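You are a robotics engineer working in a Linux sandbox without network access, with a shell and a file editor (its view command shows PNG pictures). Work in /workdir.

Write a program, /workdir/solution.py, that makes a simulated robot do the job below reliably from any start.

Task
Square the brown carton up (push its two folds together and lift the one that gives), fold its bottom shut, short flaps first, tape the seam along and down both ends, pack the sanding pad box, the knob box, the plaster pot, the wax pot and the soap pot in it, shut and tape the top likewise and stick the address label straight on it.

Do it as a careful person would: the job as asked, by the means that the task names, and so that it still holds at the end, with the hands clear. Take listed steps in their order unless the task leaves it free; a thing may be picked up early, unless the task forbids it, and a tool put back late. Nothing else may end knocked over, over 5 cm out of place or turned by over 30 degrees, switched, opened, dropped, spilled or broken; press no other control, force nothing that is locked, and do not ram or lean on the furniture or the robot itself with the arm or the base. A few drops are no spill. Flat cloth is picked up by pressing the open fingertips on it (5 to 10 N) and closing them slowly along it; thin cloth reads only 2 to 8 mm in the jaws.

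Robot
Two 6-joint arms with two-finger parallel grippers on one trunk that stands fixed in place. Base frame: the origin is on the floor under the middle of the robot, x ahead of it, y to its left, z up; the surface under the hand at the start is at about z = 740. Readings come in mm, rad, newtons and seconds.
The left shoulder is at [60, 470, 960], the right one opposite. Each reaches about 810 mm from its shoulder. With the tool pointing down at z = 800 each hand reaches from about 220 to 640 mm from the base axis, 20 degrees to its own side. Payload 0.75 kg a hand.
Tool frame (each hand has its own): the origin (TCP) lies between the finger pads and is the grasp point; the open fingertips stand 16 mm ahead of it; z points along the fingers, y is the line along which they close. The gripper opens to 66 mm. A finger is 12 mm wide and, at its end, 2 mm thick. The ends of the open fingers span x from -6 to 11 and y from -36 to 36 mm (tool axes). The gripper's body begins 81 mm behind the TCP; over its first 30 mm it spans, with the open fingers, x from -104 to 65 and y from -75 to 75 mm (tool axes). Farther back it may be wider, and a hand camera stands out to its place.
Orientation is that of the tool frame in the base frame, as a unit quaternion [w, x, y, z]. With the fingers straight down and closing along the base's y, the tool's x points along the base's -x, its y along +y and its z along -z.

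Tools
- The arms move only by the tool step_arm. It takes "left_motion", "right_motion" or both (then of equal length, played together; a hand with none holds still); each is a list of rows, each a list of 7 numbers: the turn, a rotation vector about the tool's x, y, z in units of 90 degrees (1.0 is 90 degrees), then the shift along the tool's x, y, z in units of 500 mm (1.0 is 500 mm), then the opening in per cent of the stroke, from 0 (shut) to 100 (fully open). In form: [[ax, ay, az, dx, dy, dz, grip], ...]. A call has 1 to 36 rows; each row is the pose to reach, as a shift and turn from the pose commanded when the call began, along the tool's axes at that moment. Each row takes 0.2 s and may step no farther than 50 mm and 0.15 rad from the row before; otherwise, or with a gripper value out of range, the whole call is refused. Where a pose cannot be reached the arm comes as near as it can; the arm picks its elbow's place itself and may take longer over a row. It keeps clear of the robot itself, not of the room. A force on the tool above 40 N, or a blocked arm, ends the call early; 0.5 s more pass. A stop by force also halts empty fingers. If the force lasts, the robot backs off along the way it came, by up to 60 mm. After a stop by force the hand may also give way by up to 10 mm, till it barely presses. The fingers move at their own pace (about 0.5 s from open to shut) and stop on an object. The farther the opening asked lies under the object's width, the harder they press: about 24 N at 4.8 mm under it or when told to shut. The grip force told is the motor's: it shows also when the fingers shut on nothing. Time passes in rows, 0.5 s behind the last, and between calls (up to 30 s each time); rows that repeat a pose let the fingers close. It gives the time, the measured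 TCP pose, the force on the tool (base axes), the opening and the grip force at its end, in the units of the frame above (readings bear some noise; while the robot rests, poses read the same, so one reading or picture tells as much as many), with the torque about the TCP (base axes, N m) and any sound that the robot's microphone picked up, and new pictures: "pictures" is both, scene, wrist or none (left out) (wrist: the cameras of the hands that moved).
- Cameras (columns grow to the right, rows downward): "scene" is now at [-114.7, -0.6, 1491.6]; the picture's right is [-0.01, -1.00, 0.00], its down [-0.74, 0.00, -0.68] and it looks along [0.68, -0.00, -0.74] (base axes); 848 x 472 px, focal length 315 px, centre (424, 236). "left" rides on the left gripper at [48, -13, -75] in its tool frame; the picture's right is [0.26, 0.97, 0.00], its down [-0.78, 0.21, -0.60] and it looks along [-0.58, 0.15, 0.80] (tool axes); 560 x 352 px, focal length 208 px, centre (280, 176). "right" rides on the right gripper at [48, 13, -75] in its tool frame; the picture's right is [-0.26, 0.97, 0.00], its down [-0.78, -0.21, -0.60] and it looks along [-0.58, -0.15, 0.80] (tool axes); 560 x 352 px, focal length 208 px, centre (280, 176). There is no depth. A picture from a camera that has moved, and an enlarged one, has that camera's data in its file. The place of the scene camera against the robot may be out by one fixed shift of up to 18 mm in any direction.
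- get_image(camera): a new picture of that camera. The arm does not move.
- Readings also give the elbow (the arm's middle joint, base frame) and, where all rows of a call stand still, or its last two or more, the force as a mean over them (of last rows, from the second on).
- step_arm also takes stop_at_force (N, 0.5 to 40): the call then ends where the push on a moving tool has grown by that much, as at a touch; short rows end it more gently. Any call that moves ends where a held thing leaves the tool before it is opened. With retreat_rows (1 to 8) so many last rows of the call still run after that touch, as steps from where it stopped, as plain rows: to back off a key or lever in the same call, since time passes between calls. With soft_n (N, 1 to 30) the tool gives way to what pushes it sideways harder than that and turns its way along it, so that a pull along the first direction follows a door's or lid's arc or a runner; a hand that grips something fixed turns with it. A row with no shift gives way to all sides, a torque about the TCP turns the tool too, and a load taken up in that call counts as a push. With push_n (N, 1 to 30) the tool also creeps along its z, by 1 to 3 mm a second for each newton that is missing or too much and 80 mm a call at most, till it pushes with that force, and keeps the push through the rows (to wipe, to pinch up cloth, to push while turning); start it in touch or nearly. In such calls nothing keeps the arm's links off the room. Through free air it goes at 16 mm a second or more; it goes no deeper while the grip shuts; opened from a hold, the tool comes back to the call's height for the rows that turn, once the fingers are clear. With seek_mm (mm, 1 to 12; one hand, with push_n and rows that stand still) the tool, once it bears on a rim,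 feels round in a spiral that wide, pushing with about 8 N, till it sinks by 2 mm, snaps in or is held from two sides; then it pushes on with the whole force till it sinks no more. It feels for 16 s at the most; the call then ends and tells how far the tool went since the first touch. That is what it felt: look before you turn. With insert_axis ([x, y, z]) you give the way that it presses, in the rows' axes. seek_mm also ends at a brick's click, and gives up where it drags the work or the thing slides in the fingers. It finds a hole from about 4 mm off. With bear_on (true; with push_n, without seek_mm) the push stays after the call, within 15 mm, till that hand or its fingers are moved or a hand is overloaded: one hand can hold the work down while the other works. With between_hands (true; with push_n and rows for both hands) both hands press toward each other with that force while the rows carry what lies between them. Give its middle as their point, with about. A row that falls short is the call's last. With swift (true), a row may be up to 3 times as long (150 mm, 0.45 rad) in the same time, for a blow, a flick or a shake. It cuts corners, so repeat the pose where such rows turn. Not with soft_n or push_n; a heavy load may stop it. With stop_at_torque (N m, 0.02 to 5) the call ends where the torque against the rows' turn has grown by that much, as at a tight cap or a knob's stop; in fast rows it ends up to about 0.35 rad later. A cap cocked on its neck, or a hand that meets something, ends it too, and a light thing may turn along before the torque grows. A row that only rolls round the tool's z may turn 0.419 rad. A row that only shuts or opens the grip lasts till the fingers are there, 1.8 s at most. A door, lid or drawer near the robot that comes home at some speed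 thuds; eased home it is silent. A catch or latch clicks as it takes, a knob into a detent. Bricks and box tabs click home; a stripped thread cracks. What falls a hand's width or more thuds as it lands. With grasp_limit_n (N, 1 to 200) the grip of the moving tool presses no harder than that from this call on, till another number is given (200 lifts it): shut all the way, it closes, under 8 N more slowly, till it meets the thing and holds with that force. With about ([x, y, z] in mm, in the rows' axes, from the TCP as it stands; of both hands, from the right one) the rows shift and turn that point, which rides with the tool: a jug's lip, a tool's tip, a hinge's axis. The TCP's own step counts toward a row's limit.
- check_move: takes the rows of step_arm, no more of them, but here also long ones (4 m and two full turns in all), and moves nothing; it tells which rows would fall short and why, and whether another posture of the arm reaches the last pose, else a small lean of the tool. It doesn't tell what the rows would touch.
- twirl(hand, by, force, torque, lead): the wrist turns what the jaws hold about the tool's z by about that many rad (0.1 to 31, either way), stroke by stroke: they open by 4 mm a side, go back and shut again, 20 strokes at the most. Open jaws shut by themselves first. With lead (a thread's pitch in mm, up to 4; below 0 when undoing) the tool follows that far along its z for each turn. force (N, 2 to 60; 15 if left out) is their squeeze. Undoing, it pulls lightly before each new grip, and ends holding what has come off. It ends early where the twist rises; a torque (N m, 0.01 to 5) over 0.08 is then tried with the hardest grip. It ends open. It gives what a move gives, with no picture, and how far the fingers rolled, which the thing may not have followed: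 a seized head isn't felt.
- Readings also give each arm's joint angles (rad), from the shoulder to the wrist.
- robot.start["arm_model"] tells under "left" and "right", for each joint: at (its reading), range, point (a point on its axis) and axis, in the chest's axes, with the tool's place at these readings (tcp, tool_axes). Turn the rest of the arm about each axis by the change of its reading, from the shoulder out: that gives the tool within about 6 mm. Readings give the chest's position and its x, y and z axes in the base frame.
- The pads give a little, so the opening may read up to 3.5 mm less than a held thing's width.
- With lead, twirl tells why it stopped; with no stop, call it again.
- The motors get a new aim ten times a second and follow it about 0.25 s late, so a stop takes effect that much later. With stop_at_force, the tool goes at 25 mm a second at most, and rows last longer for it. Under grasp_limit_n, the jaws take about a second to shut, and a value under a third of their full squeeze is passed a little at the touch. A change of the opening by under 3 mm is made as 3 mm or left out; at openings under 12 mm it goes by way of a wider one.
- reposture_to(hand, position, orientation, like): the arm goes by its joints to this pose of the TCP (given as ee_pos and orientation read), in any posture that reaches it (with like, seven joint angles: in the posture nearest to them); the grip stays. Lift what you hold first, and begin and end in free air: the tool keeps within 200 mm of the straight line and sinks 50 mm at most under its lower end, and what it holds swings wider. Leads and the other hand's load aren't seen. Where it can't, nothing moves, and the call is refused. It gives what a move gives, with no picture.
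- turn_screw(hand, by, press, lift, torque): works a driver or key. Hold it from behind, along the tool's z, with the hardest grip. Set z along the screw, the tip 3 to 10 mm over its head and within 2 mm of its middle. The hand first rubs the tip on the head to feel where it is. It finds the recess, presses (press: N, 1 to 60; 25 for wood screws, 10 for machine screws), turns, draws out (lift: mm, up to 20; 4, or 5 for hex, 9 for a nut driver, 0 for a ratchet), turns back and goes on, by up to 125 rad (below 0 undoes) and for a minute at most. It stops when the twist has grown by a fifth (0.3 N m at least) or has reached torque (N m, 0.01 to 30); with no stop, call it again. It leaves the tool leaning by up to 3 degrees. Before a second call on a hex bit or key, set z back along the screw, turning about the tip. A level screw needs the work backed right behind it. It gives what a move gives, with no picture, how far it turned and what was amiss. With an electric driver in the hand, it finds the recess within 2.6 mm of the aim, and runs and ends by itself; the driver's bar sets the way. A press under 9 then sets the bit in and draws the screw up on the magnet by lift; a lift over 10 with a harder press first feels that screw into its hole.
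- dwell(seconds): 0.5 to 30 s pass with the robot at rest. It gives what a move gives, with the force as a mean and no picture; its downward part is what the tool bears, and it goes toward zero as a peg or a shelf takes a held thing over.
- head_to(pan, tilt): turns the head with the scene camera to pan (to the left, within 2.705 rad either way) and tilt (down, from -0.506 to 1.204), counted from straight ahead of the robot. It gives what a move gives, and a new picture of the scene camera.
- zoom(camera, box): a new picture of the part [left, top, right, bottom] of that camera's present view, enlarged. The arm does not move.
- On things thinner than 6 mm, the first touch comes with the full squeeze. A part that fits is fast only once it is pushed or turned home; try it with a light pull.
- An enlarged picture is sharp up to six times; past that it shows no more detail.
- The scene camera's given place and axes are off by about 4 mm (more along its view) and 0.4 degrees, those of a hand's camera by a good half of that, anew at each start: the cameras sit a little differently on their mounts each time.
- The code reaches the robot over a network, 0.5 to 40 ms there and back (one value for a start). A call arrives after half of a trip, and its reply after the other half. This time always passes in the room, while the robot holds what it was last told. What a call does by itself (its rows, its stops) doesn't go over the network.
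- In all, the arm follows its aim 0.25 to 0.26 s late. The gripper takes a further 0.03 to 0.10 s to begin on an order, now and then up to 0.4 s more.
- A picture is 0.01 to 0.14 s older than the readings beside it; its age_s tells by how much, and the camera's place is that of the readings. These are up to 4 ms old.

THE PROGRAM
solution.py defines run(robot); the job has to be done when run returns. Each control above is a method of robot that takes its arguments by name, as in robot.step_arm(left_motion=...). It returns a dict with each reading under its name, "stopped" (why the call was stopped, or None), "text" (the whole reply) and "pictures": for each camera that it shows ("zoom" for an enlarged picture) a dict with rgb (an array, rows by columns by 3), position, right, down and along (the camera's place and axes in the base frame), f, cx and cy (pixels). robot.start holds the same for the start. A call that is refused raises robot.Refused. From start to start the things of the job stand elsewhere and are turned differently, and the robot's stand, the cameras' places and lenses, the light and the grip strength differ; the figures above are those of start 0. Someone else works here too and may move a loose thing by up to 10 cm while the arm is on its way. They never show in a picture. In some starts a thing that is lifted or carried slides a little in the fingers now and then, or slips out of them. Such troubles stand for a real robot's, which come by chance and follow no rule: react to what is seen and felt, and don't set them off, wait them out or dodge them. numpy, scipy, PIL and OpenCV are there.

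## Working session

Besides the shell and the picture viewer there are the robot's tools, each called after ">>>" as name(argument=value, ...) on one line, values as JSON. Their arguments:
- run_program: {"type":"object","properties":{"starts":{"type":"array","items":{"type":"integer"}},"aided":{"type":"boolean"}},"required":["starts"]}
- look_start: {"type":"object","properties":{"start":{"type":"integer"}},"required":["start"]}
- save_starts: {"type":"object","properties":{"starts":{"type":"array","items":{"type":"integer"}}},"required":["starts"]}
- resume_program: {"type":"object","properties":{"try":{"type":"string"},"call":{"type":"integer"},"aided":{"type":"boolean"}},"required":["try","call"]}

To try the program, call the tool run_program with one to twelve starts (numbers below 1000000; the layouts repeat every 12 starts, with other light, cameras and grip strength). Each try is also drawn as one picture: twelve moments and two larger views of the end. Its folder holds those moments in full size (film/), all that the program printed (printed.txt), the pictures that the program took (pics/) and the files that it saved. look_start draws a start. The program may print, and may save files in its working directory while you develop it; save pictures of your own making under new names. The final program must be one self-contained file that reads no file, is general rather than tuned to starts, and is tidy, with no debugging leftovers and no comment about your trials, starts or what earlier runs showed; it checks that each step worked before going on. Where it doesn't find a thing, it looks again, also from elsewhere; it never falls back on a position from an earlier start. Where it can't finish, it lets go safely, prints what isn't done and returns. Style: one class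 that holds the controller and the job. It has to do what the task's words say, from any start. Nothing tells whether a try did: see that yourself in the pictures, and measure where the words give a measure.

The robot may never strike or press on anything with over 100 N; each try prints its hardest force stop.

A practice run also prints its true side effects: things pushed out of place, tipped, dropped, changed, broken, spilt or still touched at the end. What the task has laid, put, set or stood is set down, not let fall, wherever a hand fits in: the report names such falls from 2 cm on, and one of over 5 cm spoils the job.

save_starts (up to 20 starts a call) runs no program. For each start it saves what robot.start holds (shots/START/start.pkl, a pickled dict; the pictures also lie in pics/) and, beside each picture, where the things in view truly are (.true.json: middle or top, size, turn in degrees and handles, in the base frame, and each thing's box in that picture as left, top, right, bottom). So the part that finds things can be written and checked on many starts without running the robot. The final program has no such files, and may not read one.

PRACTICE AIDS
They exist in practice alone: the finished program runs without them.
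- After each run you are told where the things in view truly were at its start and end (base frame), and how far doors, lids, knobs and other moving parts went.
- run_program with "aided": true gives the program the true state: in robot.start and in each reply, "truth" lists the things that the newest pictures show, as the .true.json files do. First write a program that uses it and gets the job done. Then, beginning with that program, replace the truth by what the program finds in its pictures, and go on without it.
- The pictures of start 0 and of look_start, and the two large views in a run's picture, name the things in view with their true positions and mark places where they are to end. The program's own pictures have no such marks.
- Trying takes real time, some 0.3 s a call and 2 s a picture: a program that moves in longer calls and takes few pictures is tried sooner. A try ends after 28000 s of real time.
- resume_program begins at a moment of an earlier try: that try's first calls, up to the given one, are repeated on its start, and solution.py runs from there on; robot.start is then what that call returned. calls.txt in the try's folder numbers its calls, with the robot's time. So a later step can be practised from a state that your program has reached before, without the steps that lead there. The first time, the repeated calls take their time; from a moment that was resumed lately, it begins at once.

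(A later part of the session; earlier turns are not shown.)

View /workdir/tmp/m.png

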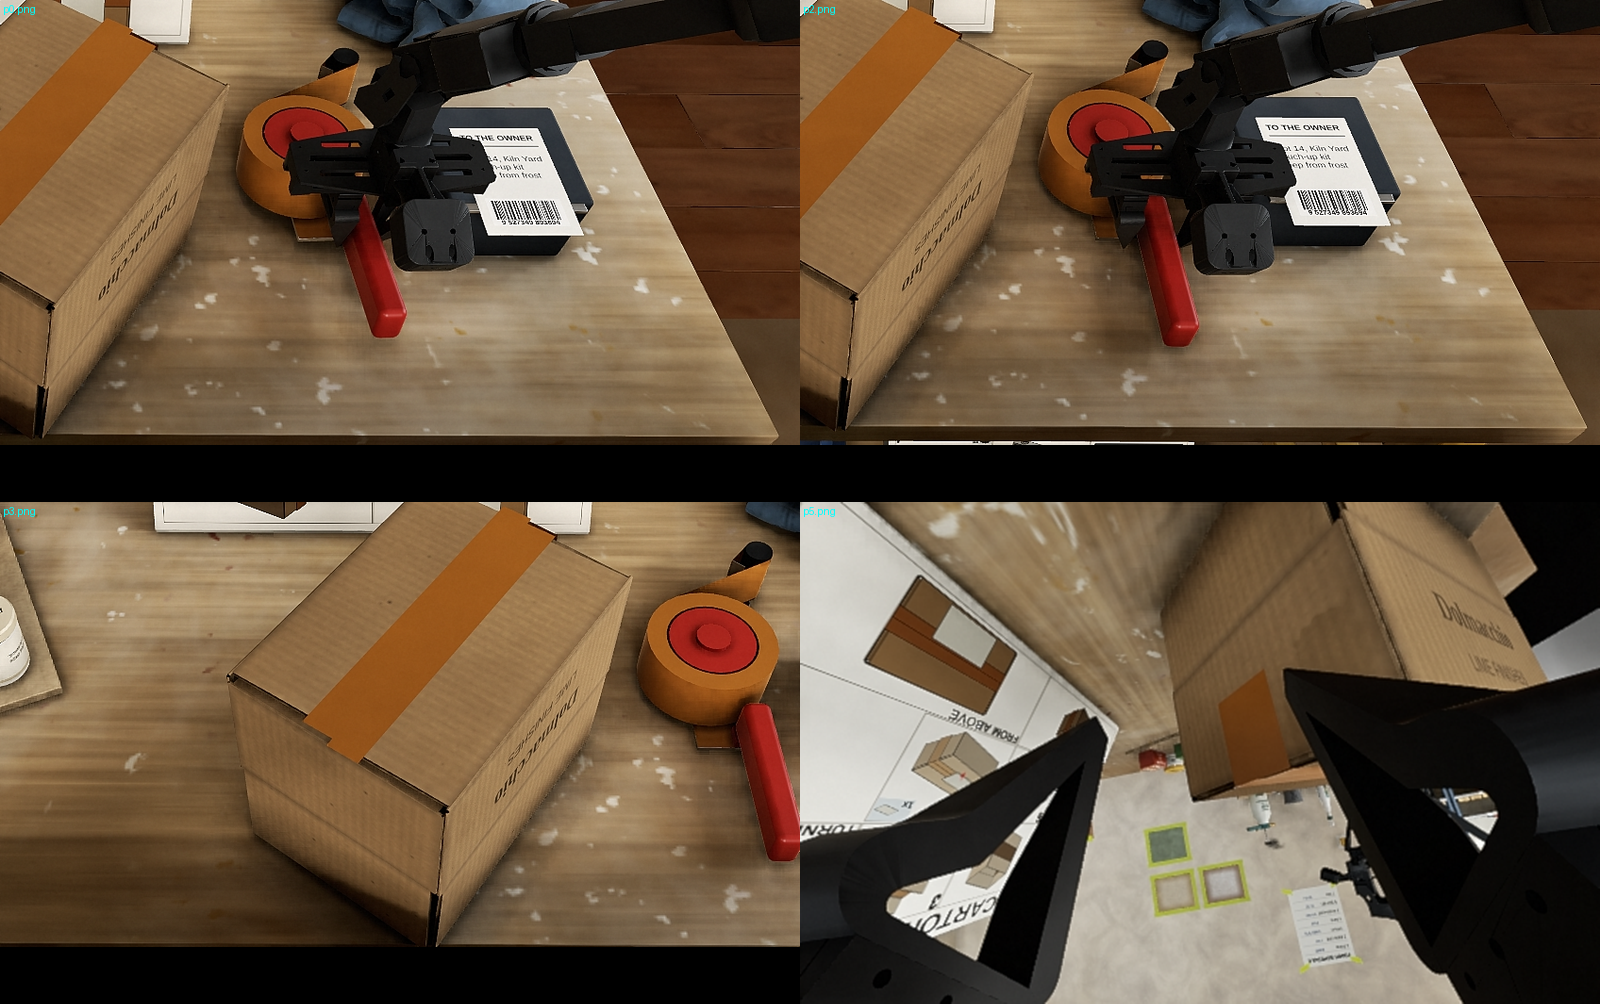

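```bash
cd /workdir; wc -l src/*.py dev/*.py; cat src/00_head.py src/10_math.py
```

```text
   38 src/00_head.py
  129 src/10_math.py
  156 src/20_control.py
  142 src/30_sight.py
   48 src/40_find.py
   52 src/50_square.py
   97 src/55_fold.py
   45 src/60_tape.py
    3 src/90_run.py
   18 dev/cal.py
   67 dev/cal2.py
   43 dev/cal3.py
   84 dev/dry.py
   13 dev/e1.py
   45 dev/geo.py
   69 dev/harness.py
  230 dev/lib.py
    9 dev/mont.py
   18 dev/off.py
   22 dev/rect.py
   47 dev/st.py
   15 dev/t.py
   14 dev/t2.py
   16 dev/t3.py
   38 dev/t4.py
   10 dev/t5.py
 1468 total
"""Make up a carton, pack it, tape it shut and label it with a two-armed robot.

Lengths are in mm, forces in N and angles in degrees; only joint angles are in rad.
"""
from collections import namedtuple
from itertools import product
from types import SimpleNamespace

import cv2
import numpy as np
from scipy.optimize import least_squares
from scipy.spatial.transform import Rotation

X, Y, Z = np.eye(3)
HANDS = ('left', 'right')
SIDE = {'left': 1, 'right': -1}
TABLE = 740.0
WORK_PLACE, WORK_AZIMUTH = np.array([400.0, -45.0]), -40.0   # where both arms reach all of the carton

# The tape gun, in its own axes: x from the handle to the head, z along the roll's axle.
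HANDLE, ROLLER, ROLL = np.array([[-48.0, -18.5, 0.0], [141.5, -50.5, 0.0], [38.0, 9.5, 0.0]])

# The arms.
SHOULDER = np.array([60.0, 470.0, 960.0])
UPPER_ARM = np.array([59.55, 0.0, 300.0])
FOREARM, WRIST_TO_TOOL = 300.0, 199.7
TOOL_IN_WRIST = np.array([[0.0, 0, 1], [0, 1, 0], [-1, 0, 0]])
JOINT_MIN = np.array([-3.0, -1.77, 0.35, -3.0, 0.15, -3.0])   # short of a straight elbow or wrist
JOINT_MAX = np.array([3.0, 1.17, 3.05, 3.0, 2.15, 3.0])
DEAD_BAND = np.array([4, 10, 5, 3, 2, 6]) / 1000      # rad that a joint trails its command
STIFFNESS = np.array([55, 280, 280, 25, 100, 25.0])   # N m per rad
FINGERTIP = np.array([2.0, 0.0, 16.0])                # in the tool's axes
PARKED = np.radians([-30, -35, 130, 0, 85, 0])
CALIBRATION_POSES = np.radians([
    [34, 44, 43, -20, 95, -118], [38, -9, 127, -28, 30, -89], [9, 1, 112, 13, 65, -72],
    [55, 5, 105, -30, 73, -33], [30, 25, 76, 35, 98, 31], [21, 17, 107, 64, 38, 64],
    [25, 35, 58, 25, 82, 134]])

# A pose of the tool with the opening (per cent) and the force to exert; None keeps the last value.
Way = namedtuple('Way', 'p R grip push', defaults=(None,) * 4)
# A picture and its camera; the columns of axes are right, down and along.
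View = namedtuple('View', 'rgb origin axes f centre')


class Trouble(Exception):
    """A step of the job did not work."""


def vec(*values):
    return np.array(values, float)


def unit(v):
    return np.asarray(v, float) / np.linalg.norm(v)


def turn(axis, degrees):
    return Rotation.from_rotvec(unit(axis) * np.radians(degrees)).as_matrix()


def rotvec(R):
    return Rotation.from_matrix(R).as_rotvec()


def from_rotvec(v):
    return Rotation.from_rotvec(v).as_matrix()


def heading(azimuth, dip=0.0):
    """The direction at this azimuth (from x to the left) and this far below the horizontal."""
    a, d = np.radians([azimuth, dip])
    return vec(np.cos(a) * np.cos(d), np.sin(a) * np.cos(d), -np.sin(d))


def azimuth_of(v):
    return float(np.degrees(np.arctan2(v[1], v[0])))


def wrap(degrees, period=360.0):
    return (degrees + period / 2) % period - period / 2


def frame(z, x=None, y=None):
    """The axes whose z is given and whose x (or y) lies as near as it can to the given one."""
    z = unit(z)
    x = unit(np.cross(y, z) if x is None else x - z * (z @ x))
    return np.c_[x, np.cross(z, x), z]


def tip_at(p, R, grip=None, push=None, point=FINGERTIP):
    """The way point that brings this point of the tool to p."""
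    return Way(np.asarray(p, float) - R @ point, R, grip, push)


def about(i, rad):
    """The rotation about coordinate axis i."""
    c, s, j, k = np.cos(rad), np.sin(rad), (i + 1) % 3, (i + 2) % 3
    R = np.eye(3)
    R[j, j], R[j, k], R[k, j], R[k, k] = c, -s, s, c
    return R


def forward(hand, q):
    """The tool's pose at these joint angles."""
    s = -SIDE[hand]
    upper = about(2, s * q[0]) @ about(1, q[1])
    fore = upper @ about(1, q[2] - np.pi / 2)
    last = fore @ about(0, s * q[3]) @ about(1, q[4]) @ about(0, s * q[5])
    wrist = SHOULDER * vec(1, -s, 1) + upper @ UPPER_ARM + fore[:, 0] * FOREARM
    return wrist + last[:, 0] * WRIST_TO_TOOL, last @ TOOL_IN_WRIST


def inverse(hand, p, R):
    """The joint angles for a pose, with the elbow up and the wrist bent down; limits are not looked at."""
    s = -SIDE[hand]
    wrist = p - R[:, 2] * WRIST_TO_TOOL - SHOULDER * vec(1, -s, 1)
    swivel, out = np.arctan2(wrist[1], wrist[0]), np.hypot(wrist[0], wrist[1])
    upper, span = np.linalg.norm(UPPER_ARM), np.linalg.norm(wrist)
    cosine = (upper ** 2 + span ** 2 - FOREARM ** 2) / (2 * upper * span)
    if abs(cosine) > 1:
        raise Trouble(f'the {hand} arm cannot reach {np.round(p)}')
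    lean = np.arctan2(out, wrist[2]) - np.arccos(cosine) - np.arctan2(UPPER_ARM[0], UPPER_ARM[2])
    elbow = about(1, lean) @ UPPER_ARM
    pitch = np.arctan2(elbow[2] - wrist[2], out - elbow[0])
    M = (about(2, swivel) @ about(1, pitch)).T @ R @ TOOL_IN_WRIST.T
    return vec(s * swivel, lean, pitch + np.pi / 2 - lean, s * np.arctan2(M[1, 0], -M[2, 0]),
               np.arccos(np.clip(M[0, 0], -1, 1)), s * np.arctan2(M[0, 1], M[0, 2]))


def ease(hand, path):
    """How far, in rad, the arm stays from its limits along a path; below zero it cannot follow it."""
    poses = [path[0][:2]]
    for way in path[1:]:
        p, R = poses[-1]
        spin = rotvec(R.T @ way.R)
        count = int(max(np.linalg.norm(way.p - p) / 25, np.linalg.norm(spin) / 0.12)) + 1
        poses += [(p + f * (way.p - p), R @ from_rotvec(f * spin)) for f in np.arange(1, count + 1) / count]
    try:
        q = np.unwrap([inverse(hand, p, R) for p, R in poses], axis=0)
    except Trouble:
        return -1.0
    return min((q - JOINT_MIN).min(), (JOINT_MAX - q).min())


def jacobian(hand, q, point):
    """The shift in m of a point of the tool for each rad of each joint."""
    places = np.array([p + R @ point for p, R in (forward(hand, q + d) for d in np.eye(7, 6) * 1e-5)])
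    return (places[:6] - places[6]).T * 100


def project(view, points):
    d = (np.asarray(points, float) - view.origin) @ view.axes
    return view.centre + view.f * d[..., :2] / np.maximum(d[..., 2:], 1e-3)


def cast(view, pixels, z):
    """Where the rays through these pixels meet the height z."""
    d = (np.asarray(pixels, float) - view.centre) / view.f
    d = np.concatenate([d, np.ones_like(d[..., :1])], -1) @ view.axes.T
    return view.origin + d * ((z - view.origin[2]) / d[..., 2])[..., None]


def sample(image, pixels):
    """The image at a two-dimensional array of pixel places; zero outside it."""
    return cv2.remap(image, pixels.astype(np.float32) - 0.5, None, cv2.INTER_LINEAR)
```

```bash
cd /workdir; cat src/20_control.py src/30_sight.py
```

```text
class Packer:
    """The controller of both arms, the robot's sight and the job."""

    def __init__(self, robot):
        self.robot = robot
        self.reading = robot.start
        self.scene_error = np.zeros(6)
        self.arms = {}
        for hand in HANDS:
            self.arms[hand] = SimpleNamespace(offset=np.zeros(6), mount=np.zeros(6), bias=np.zeros(6), grip=100.0,
                                              weight=0.0, contact=np.zeros(3))
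            self.adopt_pose(hand)

    # ---------------------------------------------------------------- arm control

    def call(self, control, **arguments):
        reply = getattr(self.robot, control)(**arguments)
        if 'left_ee_pos' in reply:
            self.reading = reply
        return reply

    def read_pose(self, hand):
        w, x, y, z = self.reading[hand + '_orientation']
        return vec(*self.reading[hand + '_ee_pos']), Rotation.from_quat([x, y, z, w]).as_matrix()

    def read_joints(self, hand):
        return np.delete(vec(*self.reading[hand + '_joint angles']), 2)

    def joints(self, hand):
        """The true joint angles."""
        return self.read_joints(hand) + self.arms[hand].offset

    def pose(self, hand):
        """The true pose of the tool."""
        p, R = self.read_pose(hand)
        (p0, R0), (p1, R1) = forward(hand, self.read_joints(hand)), forward(hand, self.joints(hand))
        return p + p1 - p0, R1 @ R0.T @ R

    def point(self, hand, point=FINGERTIP):
        p, R = self.pose(hand)
        return p + R @ point

    def width(self, hand):
        return self.reading[hand + '_grip_width']

    def adopt_pose(self, hand):
        """Take the measured pose as the commanded one, as the robot does after a stop."""
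        arm = self.arms[hand]
        arm.command = self.read_pose(hand)
        arm.way = Way(*self.pose(hand), arm.grip, np.zeros(3))
        arm.q = inverse(hand, arm.way.p, arm.way.R)
        arm.trend = np.zeros(6)

    def command_for(self, hand, way):
        """The command that brings the soft, rubbing joints to a way point with its force."""
        arm = self.arms[hand]
        q = inverse(hand, way.p, way.R)
        arm.trend = np.clip(arm.trend + (q - arm.q) / 0.002, -1, 1)
        arm.q, arm.way, arm.grip = q, way, way.grip
        q = q - arm.offset + arm.bias + DEAD_BAND * arm.trend
        if way.push.any() or arm.weight:
            q = q + jacobian(hand, arm.q, arm.contact).T @ (way.push + arm.weight * Z) / STIFFNESS
        arm.command = forward(hand, q)
        return arm.command

    def rows_through(self, paths, step, swing, ramp):
        """Way points for the hands, cut into rows that run together."""
        rows = {hand: [self.arms[hand].way] for hand in paths}
        for i in range(max(map(len, paths.values()))):
            legs, count = {}, 1
            for hand, path in paths.items():
                old = rows[hand][-1]
                new = Way(*(o if n is None else n for o, n in zip(old, path[min(i, len(path) - 1)])))
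                legs[hand] = old, new, rotvec(old.R.T @ new.R)
                need = (np.linalg.norm(new.p - old.p) / step, np.degrees(np.linalg.norm(legs[hand][2])) / swing,
                        np.linalg.norm(new.push - old.push) / 6)
                count = max(count, int(np.ceil(max(need) - 1e-6)))
            for hand, (old, new, spin) in legs.items():
                for f in np.arange(1, count + 1) / count:
                    rows[hand].append(Way(old.p + f * (new.p - old.p), old.R @ from_rotvec(f * spin),
                                          old.grip + f * (new.grip - old.grip) if ramp else new.grip,
                                          old.push + f * (new.push - old.push)))
        return {hand: path[1:] for hand, path in rows.items()}

    def move(self, left=None, right=None, step=30.0, swing=6.5, ramp=False, **options):
        """Move through way points in straight lines; tell whether the move ran to its end."""
        paths = {hand: [path] if isinstance(path, Way) else path
                 for hand, path in zip(HANDS, (left, right)) if path is not None}
        rows = self.rows_through(paths, step, swing, ramp)
        for first in range(0, len(next(iter(rows.values()))), 36):
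            motions = {}
            for hand in rows:
                p0, R0 = self.arms[hand].command
                motion = motions[hand + '_motion'] = []
                for way in rows[hand][first:first + 36]:
                    p, R = self.command_for(hand, way)
                    motion.append(np.r_[rotvec(R0.T @ R) / (np.pi / 2), (p - p0) @ R0 / 500, way.grip].tolist())
            reply = self.call('step_arm', **motions, **options)
            if reply['stopped'] or 'out of reach' in reply['text']:
                for hand in rows:
                    self.adopt_pose(hand)
                return False
        return True

    def shift(self, left=None, right=None, **options):
        ways = {hand: Way(self.arms[hand].way.p + by) for hand, by in zip(HANDS, (left, right)) if by is not None}
        return self.move(**ways, **options)

    def settle(self, *hands, within=1.5, tries=3):
        """Close the loop on the measured joints until the hands stand where they are wanted."""
        for _ in range(tries):
            ways = {}
            for hand in hands:
                arm, (p, R) = self.arms[hand], self.pose(hand)
                if np.linalg.norm(p - arm.way.p) < within and np.linalg.norm(rotvec(R.T @ arm.way.R)) < 0.02:
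                    continue
                error = np.clip(arm.q - inverse(hand, p, R), -0.03, 0.03)
                large = np.abs(error) > vec(1.2, 1.2, 1.5, 8, 3, 8) / 1000
                reverses = large & (np.sign(error) * arm.trend < 0.9)
                arm.bias = arm.bias + large * np.where(reverses, 0.6, 0.9) * error
                arm.trend = np.where(reverses, 0.8 * np.sign(error), arm.trend)
                ways[hand] = arm.way
            if not ways:
                return
            self.move(**ways)

    def swing_to(self, left=None, right=None, grip=None):
        """Move the joints straight to these angles."""
        goals = {hand: q for hand, q in zip(HANDS, (left, right)) if q is not None}
        count = 1
        for hand, q in goals.items():
            poses = [forward(hand, c) for c in np.linspace(self.arms[hand].q, q, 21)]
            for (p0, R0), (p1, R1) in zip(poses, poses[1:]):
                need = max(np.linalg.norm(p1 - p0) / 36, np.linalg.norm(rotvec(R0.T @ R1)) / 0.12)
                count = max(count, int(np.ceil(20 * need)), int(np.abs(q - self.arms[hand].q).max() / 0.15))
        paths = {hand: [Way(*forward(hand, c), grip, np.zeros(3))
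                        for c in np.linspace(self.arms[hand].q, q, count + 1)[1:]] for hand, q in goals.items()}
        return self.move(**paths, step=40, swing=7.5)

    def enter(self, left=None, right=None, grip=None):
        """Swing the hands to the start of their paths, after checking that they can follow them."""
        paths = {hand: path for hand, path in zip(HANDS, (left, right)) if path is not None}
        if any(ease(hand, path) < 0 for hand, path in paths.items()):
            raise Trouble('the work lies out of reach')
        return self.swing_to(**{hand: inverse(hand, *path[0][:2]) for hand, path in paths.items()}, grip=grip)

    def park(self, *hands):
        self.swing_to(**{hand: PARKED for hand in hands or HANDS})

    def touch(self, hand, by, force=9.0):
        """Creep on until something is touched; tell whether it was."""
        return not self.shift(**{hand: by}, step=3, stop_at_force=force)

    def wait(self, seconds):
        self.call('dwell', seconds=seconds)

    # ---------------------------------------------------------------- cameras and calibration

    def picture(self, camera, box=None):
        """A new picture with the camera's place as the robot reads it."""
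        if box is None:
            data = self.call('get_image', camera=camera)['pictures'][camera]
        else:
            data = self.call('zoom', camera=camera, box=[int(b) for b in box])['pictures']['zoom']
        return self.view_of(data)

    @staticmethod
    def view_of(data):
        axes = np.array([data[name] for name in ('right', 'down', 'along')], float).T
        return View(data['rgb'], vec(*data['position']), axes, data['f'], vec(data['cx'], data['cy']))

    @staticmethod
    def true_scene_view(view, error):
        return view._replace(origin=view.origin + error[:3], axes=from_rotvec(error[3:]) @ view.axes)

    @staticmethod
    def true_hand_view(view, hand, q, offset, mount):
        (p0, R0), (p1, R1) = forward(hand, q), forward(hand, q + offset)
        return view._replace(origin=p1 + R1 @ ((view.origin - p0) @ R0 + mount[:3]),
                             axes=R1 @ from_rotvec(mount[3:]) @ R0.T @ view.axes)

    def box_round(self, points):
        """The part of the scene camera's picture that holds these points."""
        height, width = self.overview.rgb.shape[:2]
        pixels = project(self.true_scene_view(self.overview, self.scene_error), points)
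        low, high = pixels.min(0), pixels.max(0)
        size = np.minimum(max(*((high - low) / (width, height)), 1 / 6), 1) * vec(width, height)
        corner = np.clip((low + high - size) / 2, 0, (width, height) - size)
        return np.r_[corner, corner + size]

    def look_at(self, centre, size):
        """An enlarged picture of the space of this size round centre, by the scene camera."""
        corners = centre + np.array(list(product((-0.5, 0.5), repeat=3))) * size
        return self.true_scene_view(self.picture('scene', self.box_round(corners)), self.scene_error)

    def look_from(self, hand):
        view, arm = self.picture(hand), self.arms[hand]
        return self.true_hand_view(view, hand, self.read_joints(hand), arm.offset, arm.mount)

    @staticmethod
    def texture(view, ground):
        """The fine pattern that a view shows at a grid of points, and where it is not hidden by the robot."""
        rgb = sample(view.rgb, project(view, ground))
        seen = cv2.morphologyEx(np.uint8((rgb[..., 0] > 45) & (rgb[..., 0] >= rgb[..., 2])),
                                cv2.MORPH_CLOSE, np.ones((7, 7)))
        grey = np.log(rgb.mean(-1, dtype=np.float32) + 25)
        return cv2.GaussianBlur(grey, (0, 0), 1) - cv2.GaussianBlur(grey, (0, 0), 5), seen

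    def match_patches(self, view, ground, pattern, known, reach):
        """Pairs of a pixel in a hand's view and the point of the map that looks the same."""
        half = 16
        own, seen = self.texture(view, ground)
        usable = cv2.erode(seen, np.ones((2 * half + 5,) * 2)) & known
        edge, pixels, points = half + reach, [], []
        for i, j in np.argwhere(usable[edge:-edge:18, edge:-edge:18]) * 18 + edge:
            likeness = cv2.matchTemplate(pattern[i - edge:i + edge + 1, j - edge:j + edge + 1],
                                         own[i - half:i + half + 1, j - half:j + half + 1], cv2.TM_CCOEFF_NORMED)
            a, b = np.unravel_index(likeness.argmax(), likeness.shape)
            if likeness[a, b] < 0.55 or min(a, b) < 1 or max(a, b) >= 2 * reach:
                continue
            lines = np.array([likeness[a - 1:a + 2, b], likeness[a, b - 1:b + 2]])
            sharpness = 2 * lines[:, 1] - lines[:, 0] - lines[:, 2]
            if sharpness.min() > 0.03:
                pixels.append(project(view, ground[i, j]))
                points.append(ground[i + a - reach, j + b - reach]
                              + np.r_[(lines[:, 2] - lines[:, 0]) / (2 * sharpness), 0])
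        return np.reshape(pixels, (-1, 2)), np.reshape(points, (-1, 3))

    def table_map(self, tiles, error):
        """A map of the table with a point per mm: the points, their pattern, and where that is known."""
        views = [self.true_scene_view(tile, error) for tile in tiles]
        ground = np.stack(np.broadcast_arrays(*np.ogrid[200:760, -620:620], TABLE), -1)
        flat = self.find_flat(views[0])
        if flat is not None:
            u, w, _ = np.moveaxis((ground - flat.p) @ flat.R, -1, 0)
            inside = (np.abs(w) < 135) & (u > -120) & (u < 291)
            ground[inside, 2] += np.interp(u[inside], [-120, 50], [7.5, 13.5])
        pattern, known = np.zeros(ground.shape[:2], np.float32), np.zeros(ground.shape[:2], np.uint8)
        for view in views:
            own, seen = self.texture(view, ground)
            seen = cv2.erode(seen, np.ones((25, 25)))
            pattern, known = np.where(seen, own, pattern), known | seen
        return ground, pattern, known

    def fit_errors(self, tiles, shots):
        """The errors of the scene camera, the joints and the hand cameras that make all views agree."""
        spread = np.r_[[12] * 3, [0.012] * 3, np.tile(np.r_[[0.04] * 6, [2] * 3, [0.004] * 3], 2)]

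        def hand_view(x, hand, q, view):
            offset, mount = (x * spread)[6:].reshape(2, 2, 6)[HANDS.index(hand)]
            return self.true_hand_view(view, hand, q, offset, mount)

        def misfit(x, pairs):
            scene = self.true_scene_view(tiles[0], (x * spread)[:6])
            return np.concatenate([project(hand_view(x, *shot), cast(scene, theirs, z)) - pixels
                                   for shot, pixels, theirs, z in pairs])

        x = np.zeros(len(spread))
        for reach, scales in ((45, np.geomspace(15, 1.5, 10)), (12, np.geomspace(2, 0.5, 6)), (5, [0.3] * 6)):
            ground, pattern, known = self.table_map(tiles, (x * spread)[:6])
            scene, pairs = self.true_scene_view(tiles[0], (x * spread)[:6]), []
            for shot in shots:
                pixels, points = self.match_patches(hand_view(x, *shot), ground, pattern, known, reach)
                pairs.append((shot, pixels, project(scene, points), points[:, 2]))
            for scale in scales:
                errors = misfit(x, pairs)
                weight = np.repeat(1 / np.hypot(scale, np.linalg.norm(errors, axis=1)), 2)
                slopes = np.stack([(misfit(x + d, pairs) - errors).ravel() for d in np.eye(len(x)) * 1e-4], 1) * 1e4
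                slopes *= weight[:, None]
                x = x - np.linalg.solve(slopes.T @ slopes + 4 * np.eye(len(x)),
                                        slopes.T @ (errors.ravel() * weight) + 4 * x)
        agreeing = [(np.linalg.norm(misfit(x, [pair]), axis=1) < 1).sum() for pair in pairs]
        self.dbg = slopes, spread, pairs, x, misfit
        return x * spread, np.reshape(agreeing, (-1, 2))

    def calibrate(self):
        """Measure how the readings are off, by comparing the hands' views of the table with the head's."""
        self.park()
        self.overview = self.view_of(self.call('head_to', pan=0.0, tilt=0.88)['pictures']['scene'])
        for _ in range(3):
            tiles = [self.look_at(vec(x, y, TABLE), size) for x, y, size in (
                (450, 0, (480, 640, 0)), (360, 340, (280, 400, 0)), (360, -340, (280, 400, 0)),
                (360, 0, (280, 400, 0)), (610, 0, (280, 500, 0)))]
            shots = []
            for q in CALIBRATION_POSES:
                self.swing_to(q, q, grip=100.0)
                shots += [(hand, self.read_joints(hand), self.picture(hand)) for hand in HANDS]
            self.park()
            errors, agreeing = self.fit_errors(tiles, shots)
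            if (agreeing > 25).sum(0).min() >= 5:
                self.scene_error = errors[:6]
                for hand, (offset, mount) in zip(HANDS, errors[6:].reshape(2, 2, 6)):
                    arm = self.arms[hand]
                    arm.offset, arm.mount, arm.q = offset, mount, arm.q + offset
                    arm.way = Way(*forward(hand, arm.q), arm.grip, np.zeros(3))
                return
        raise Trouble('the cameras could not be calibrated')
```

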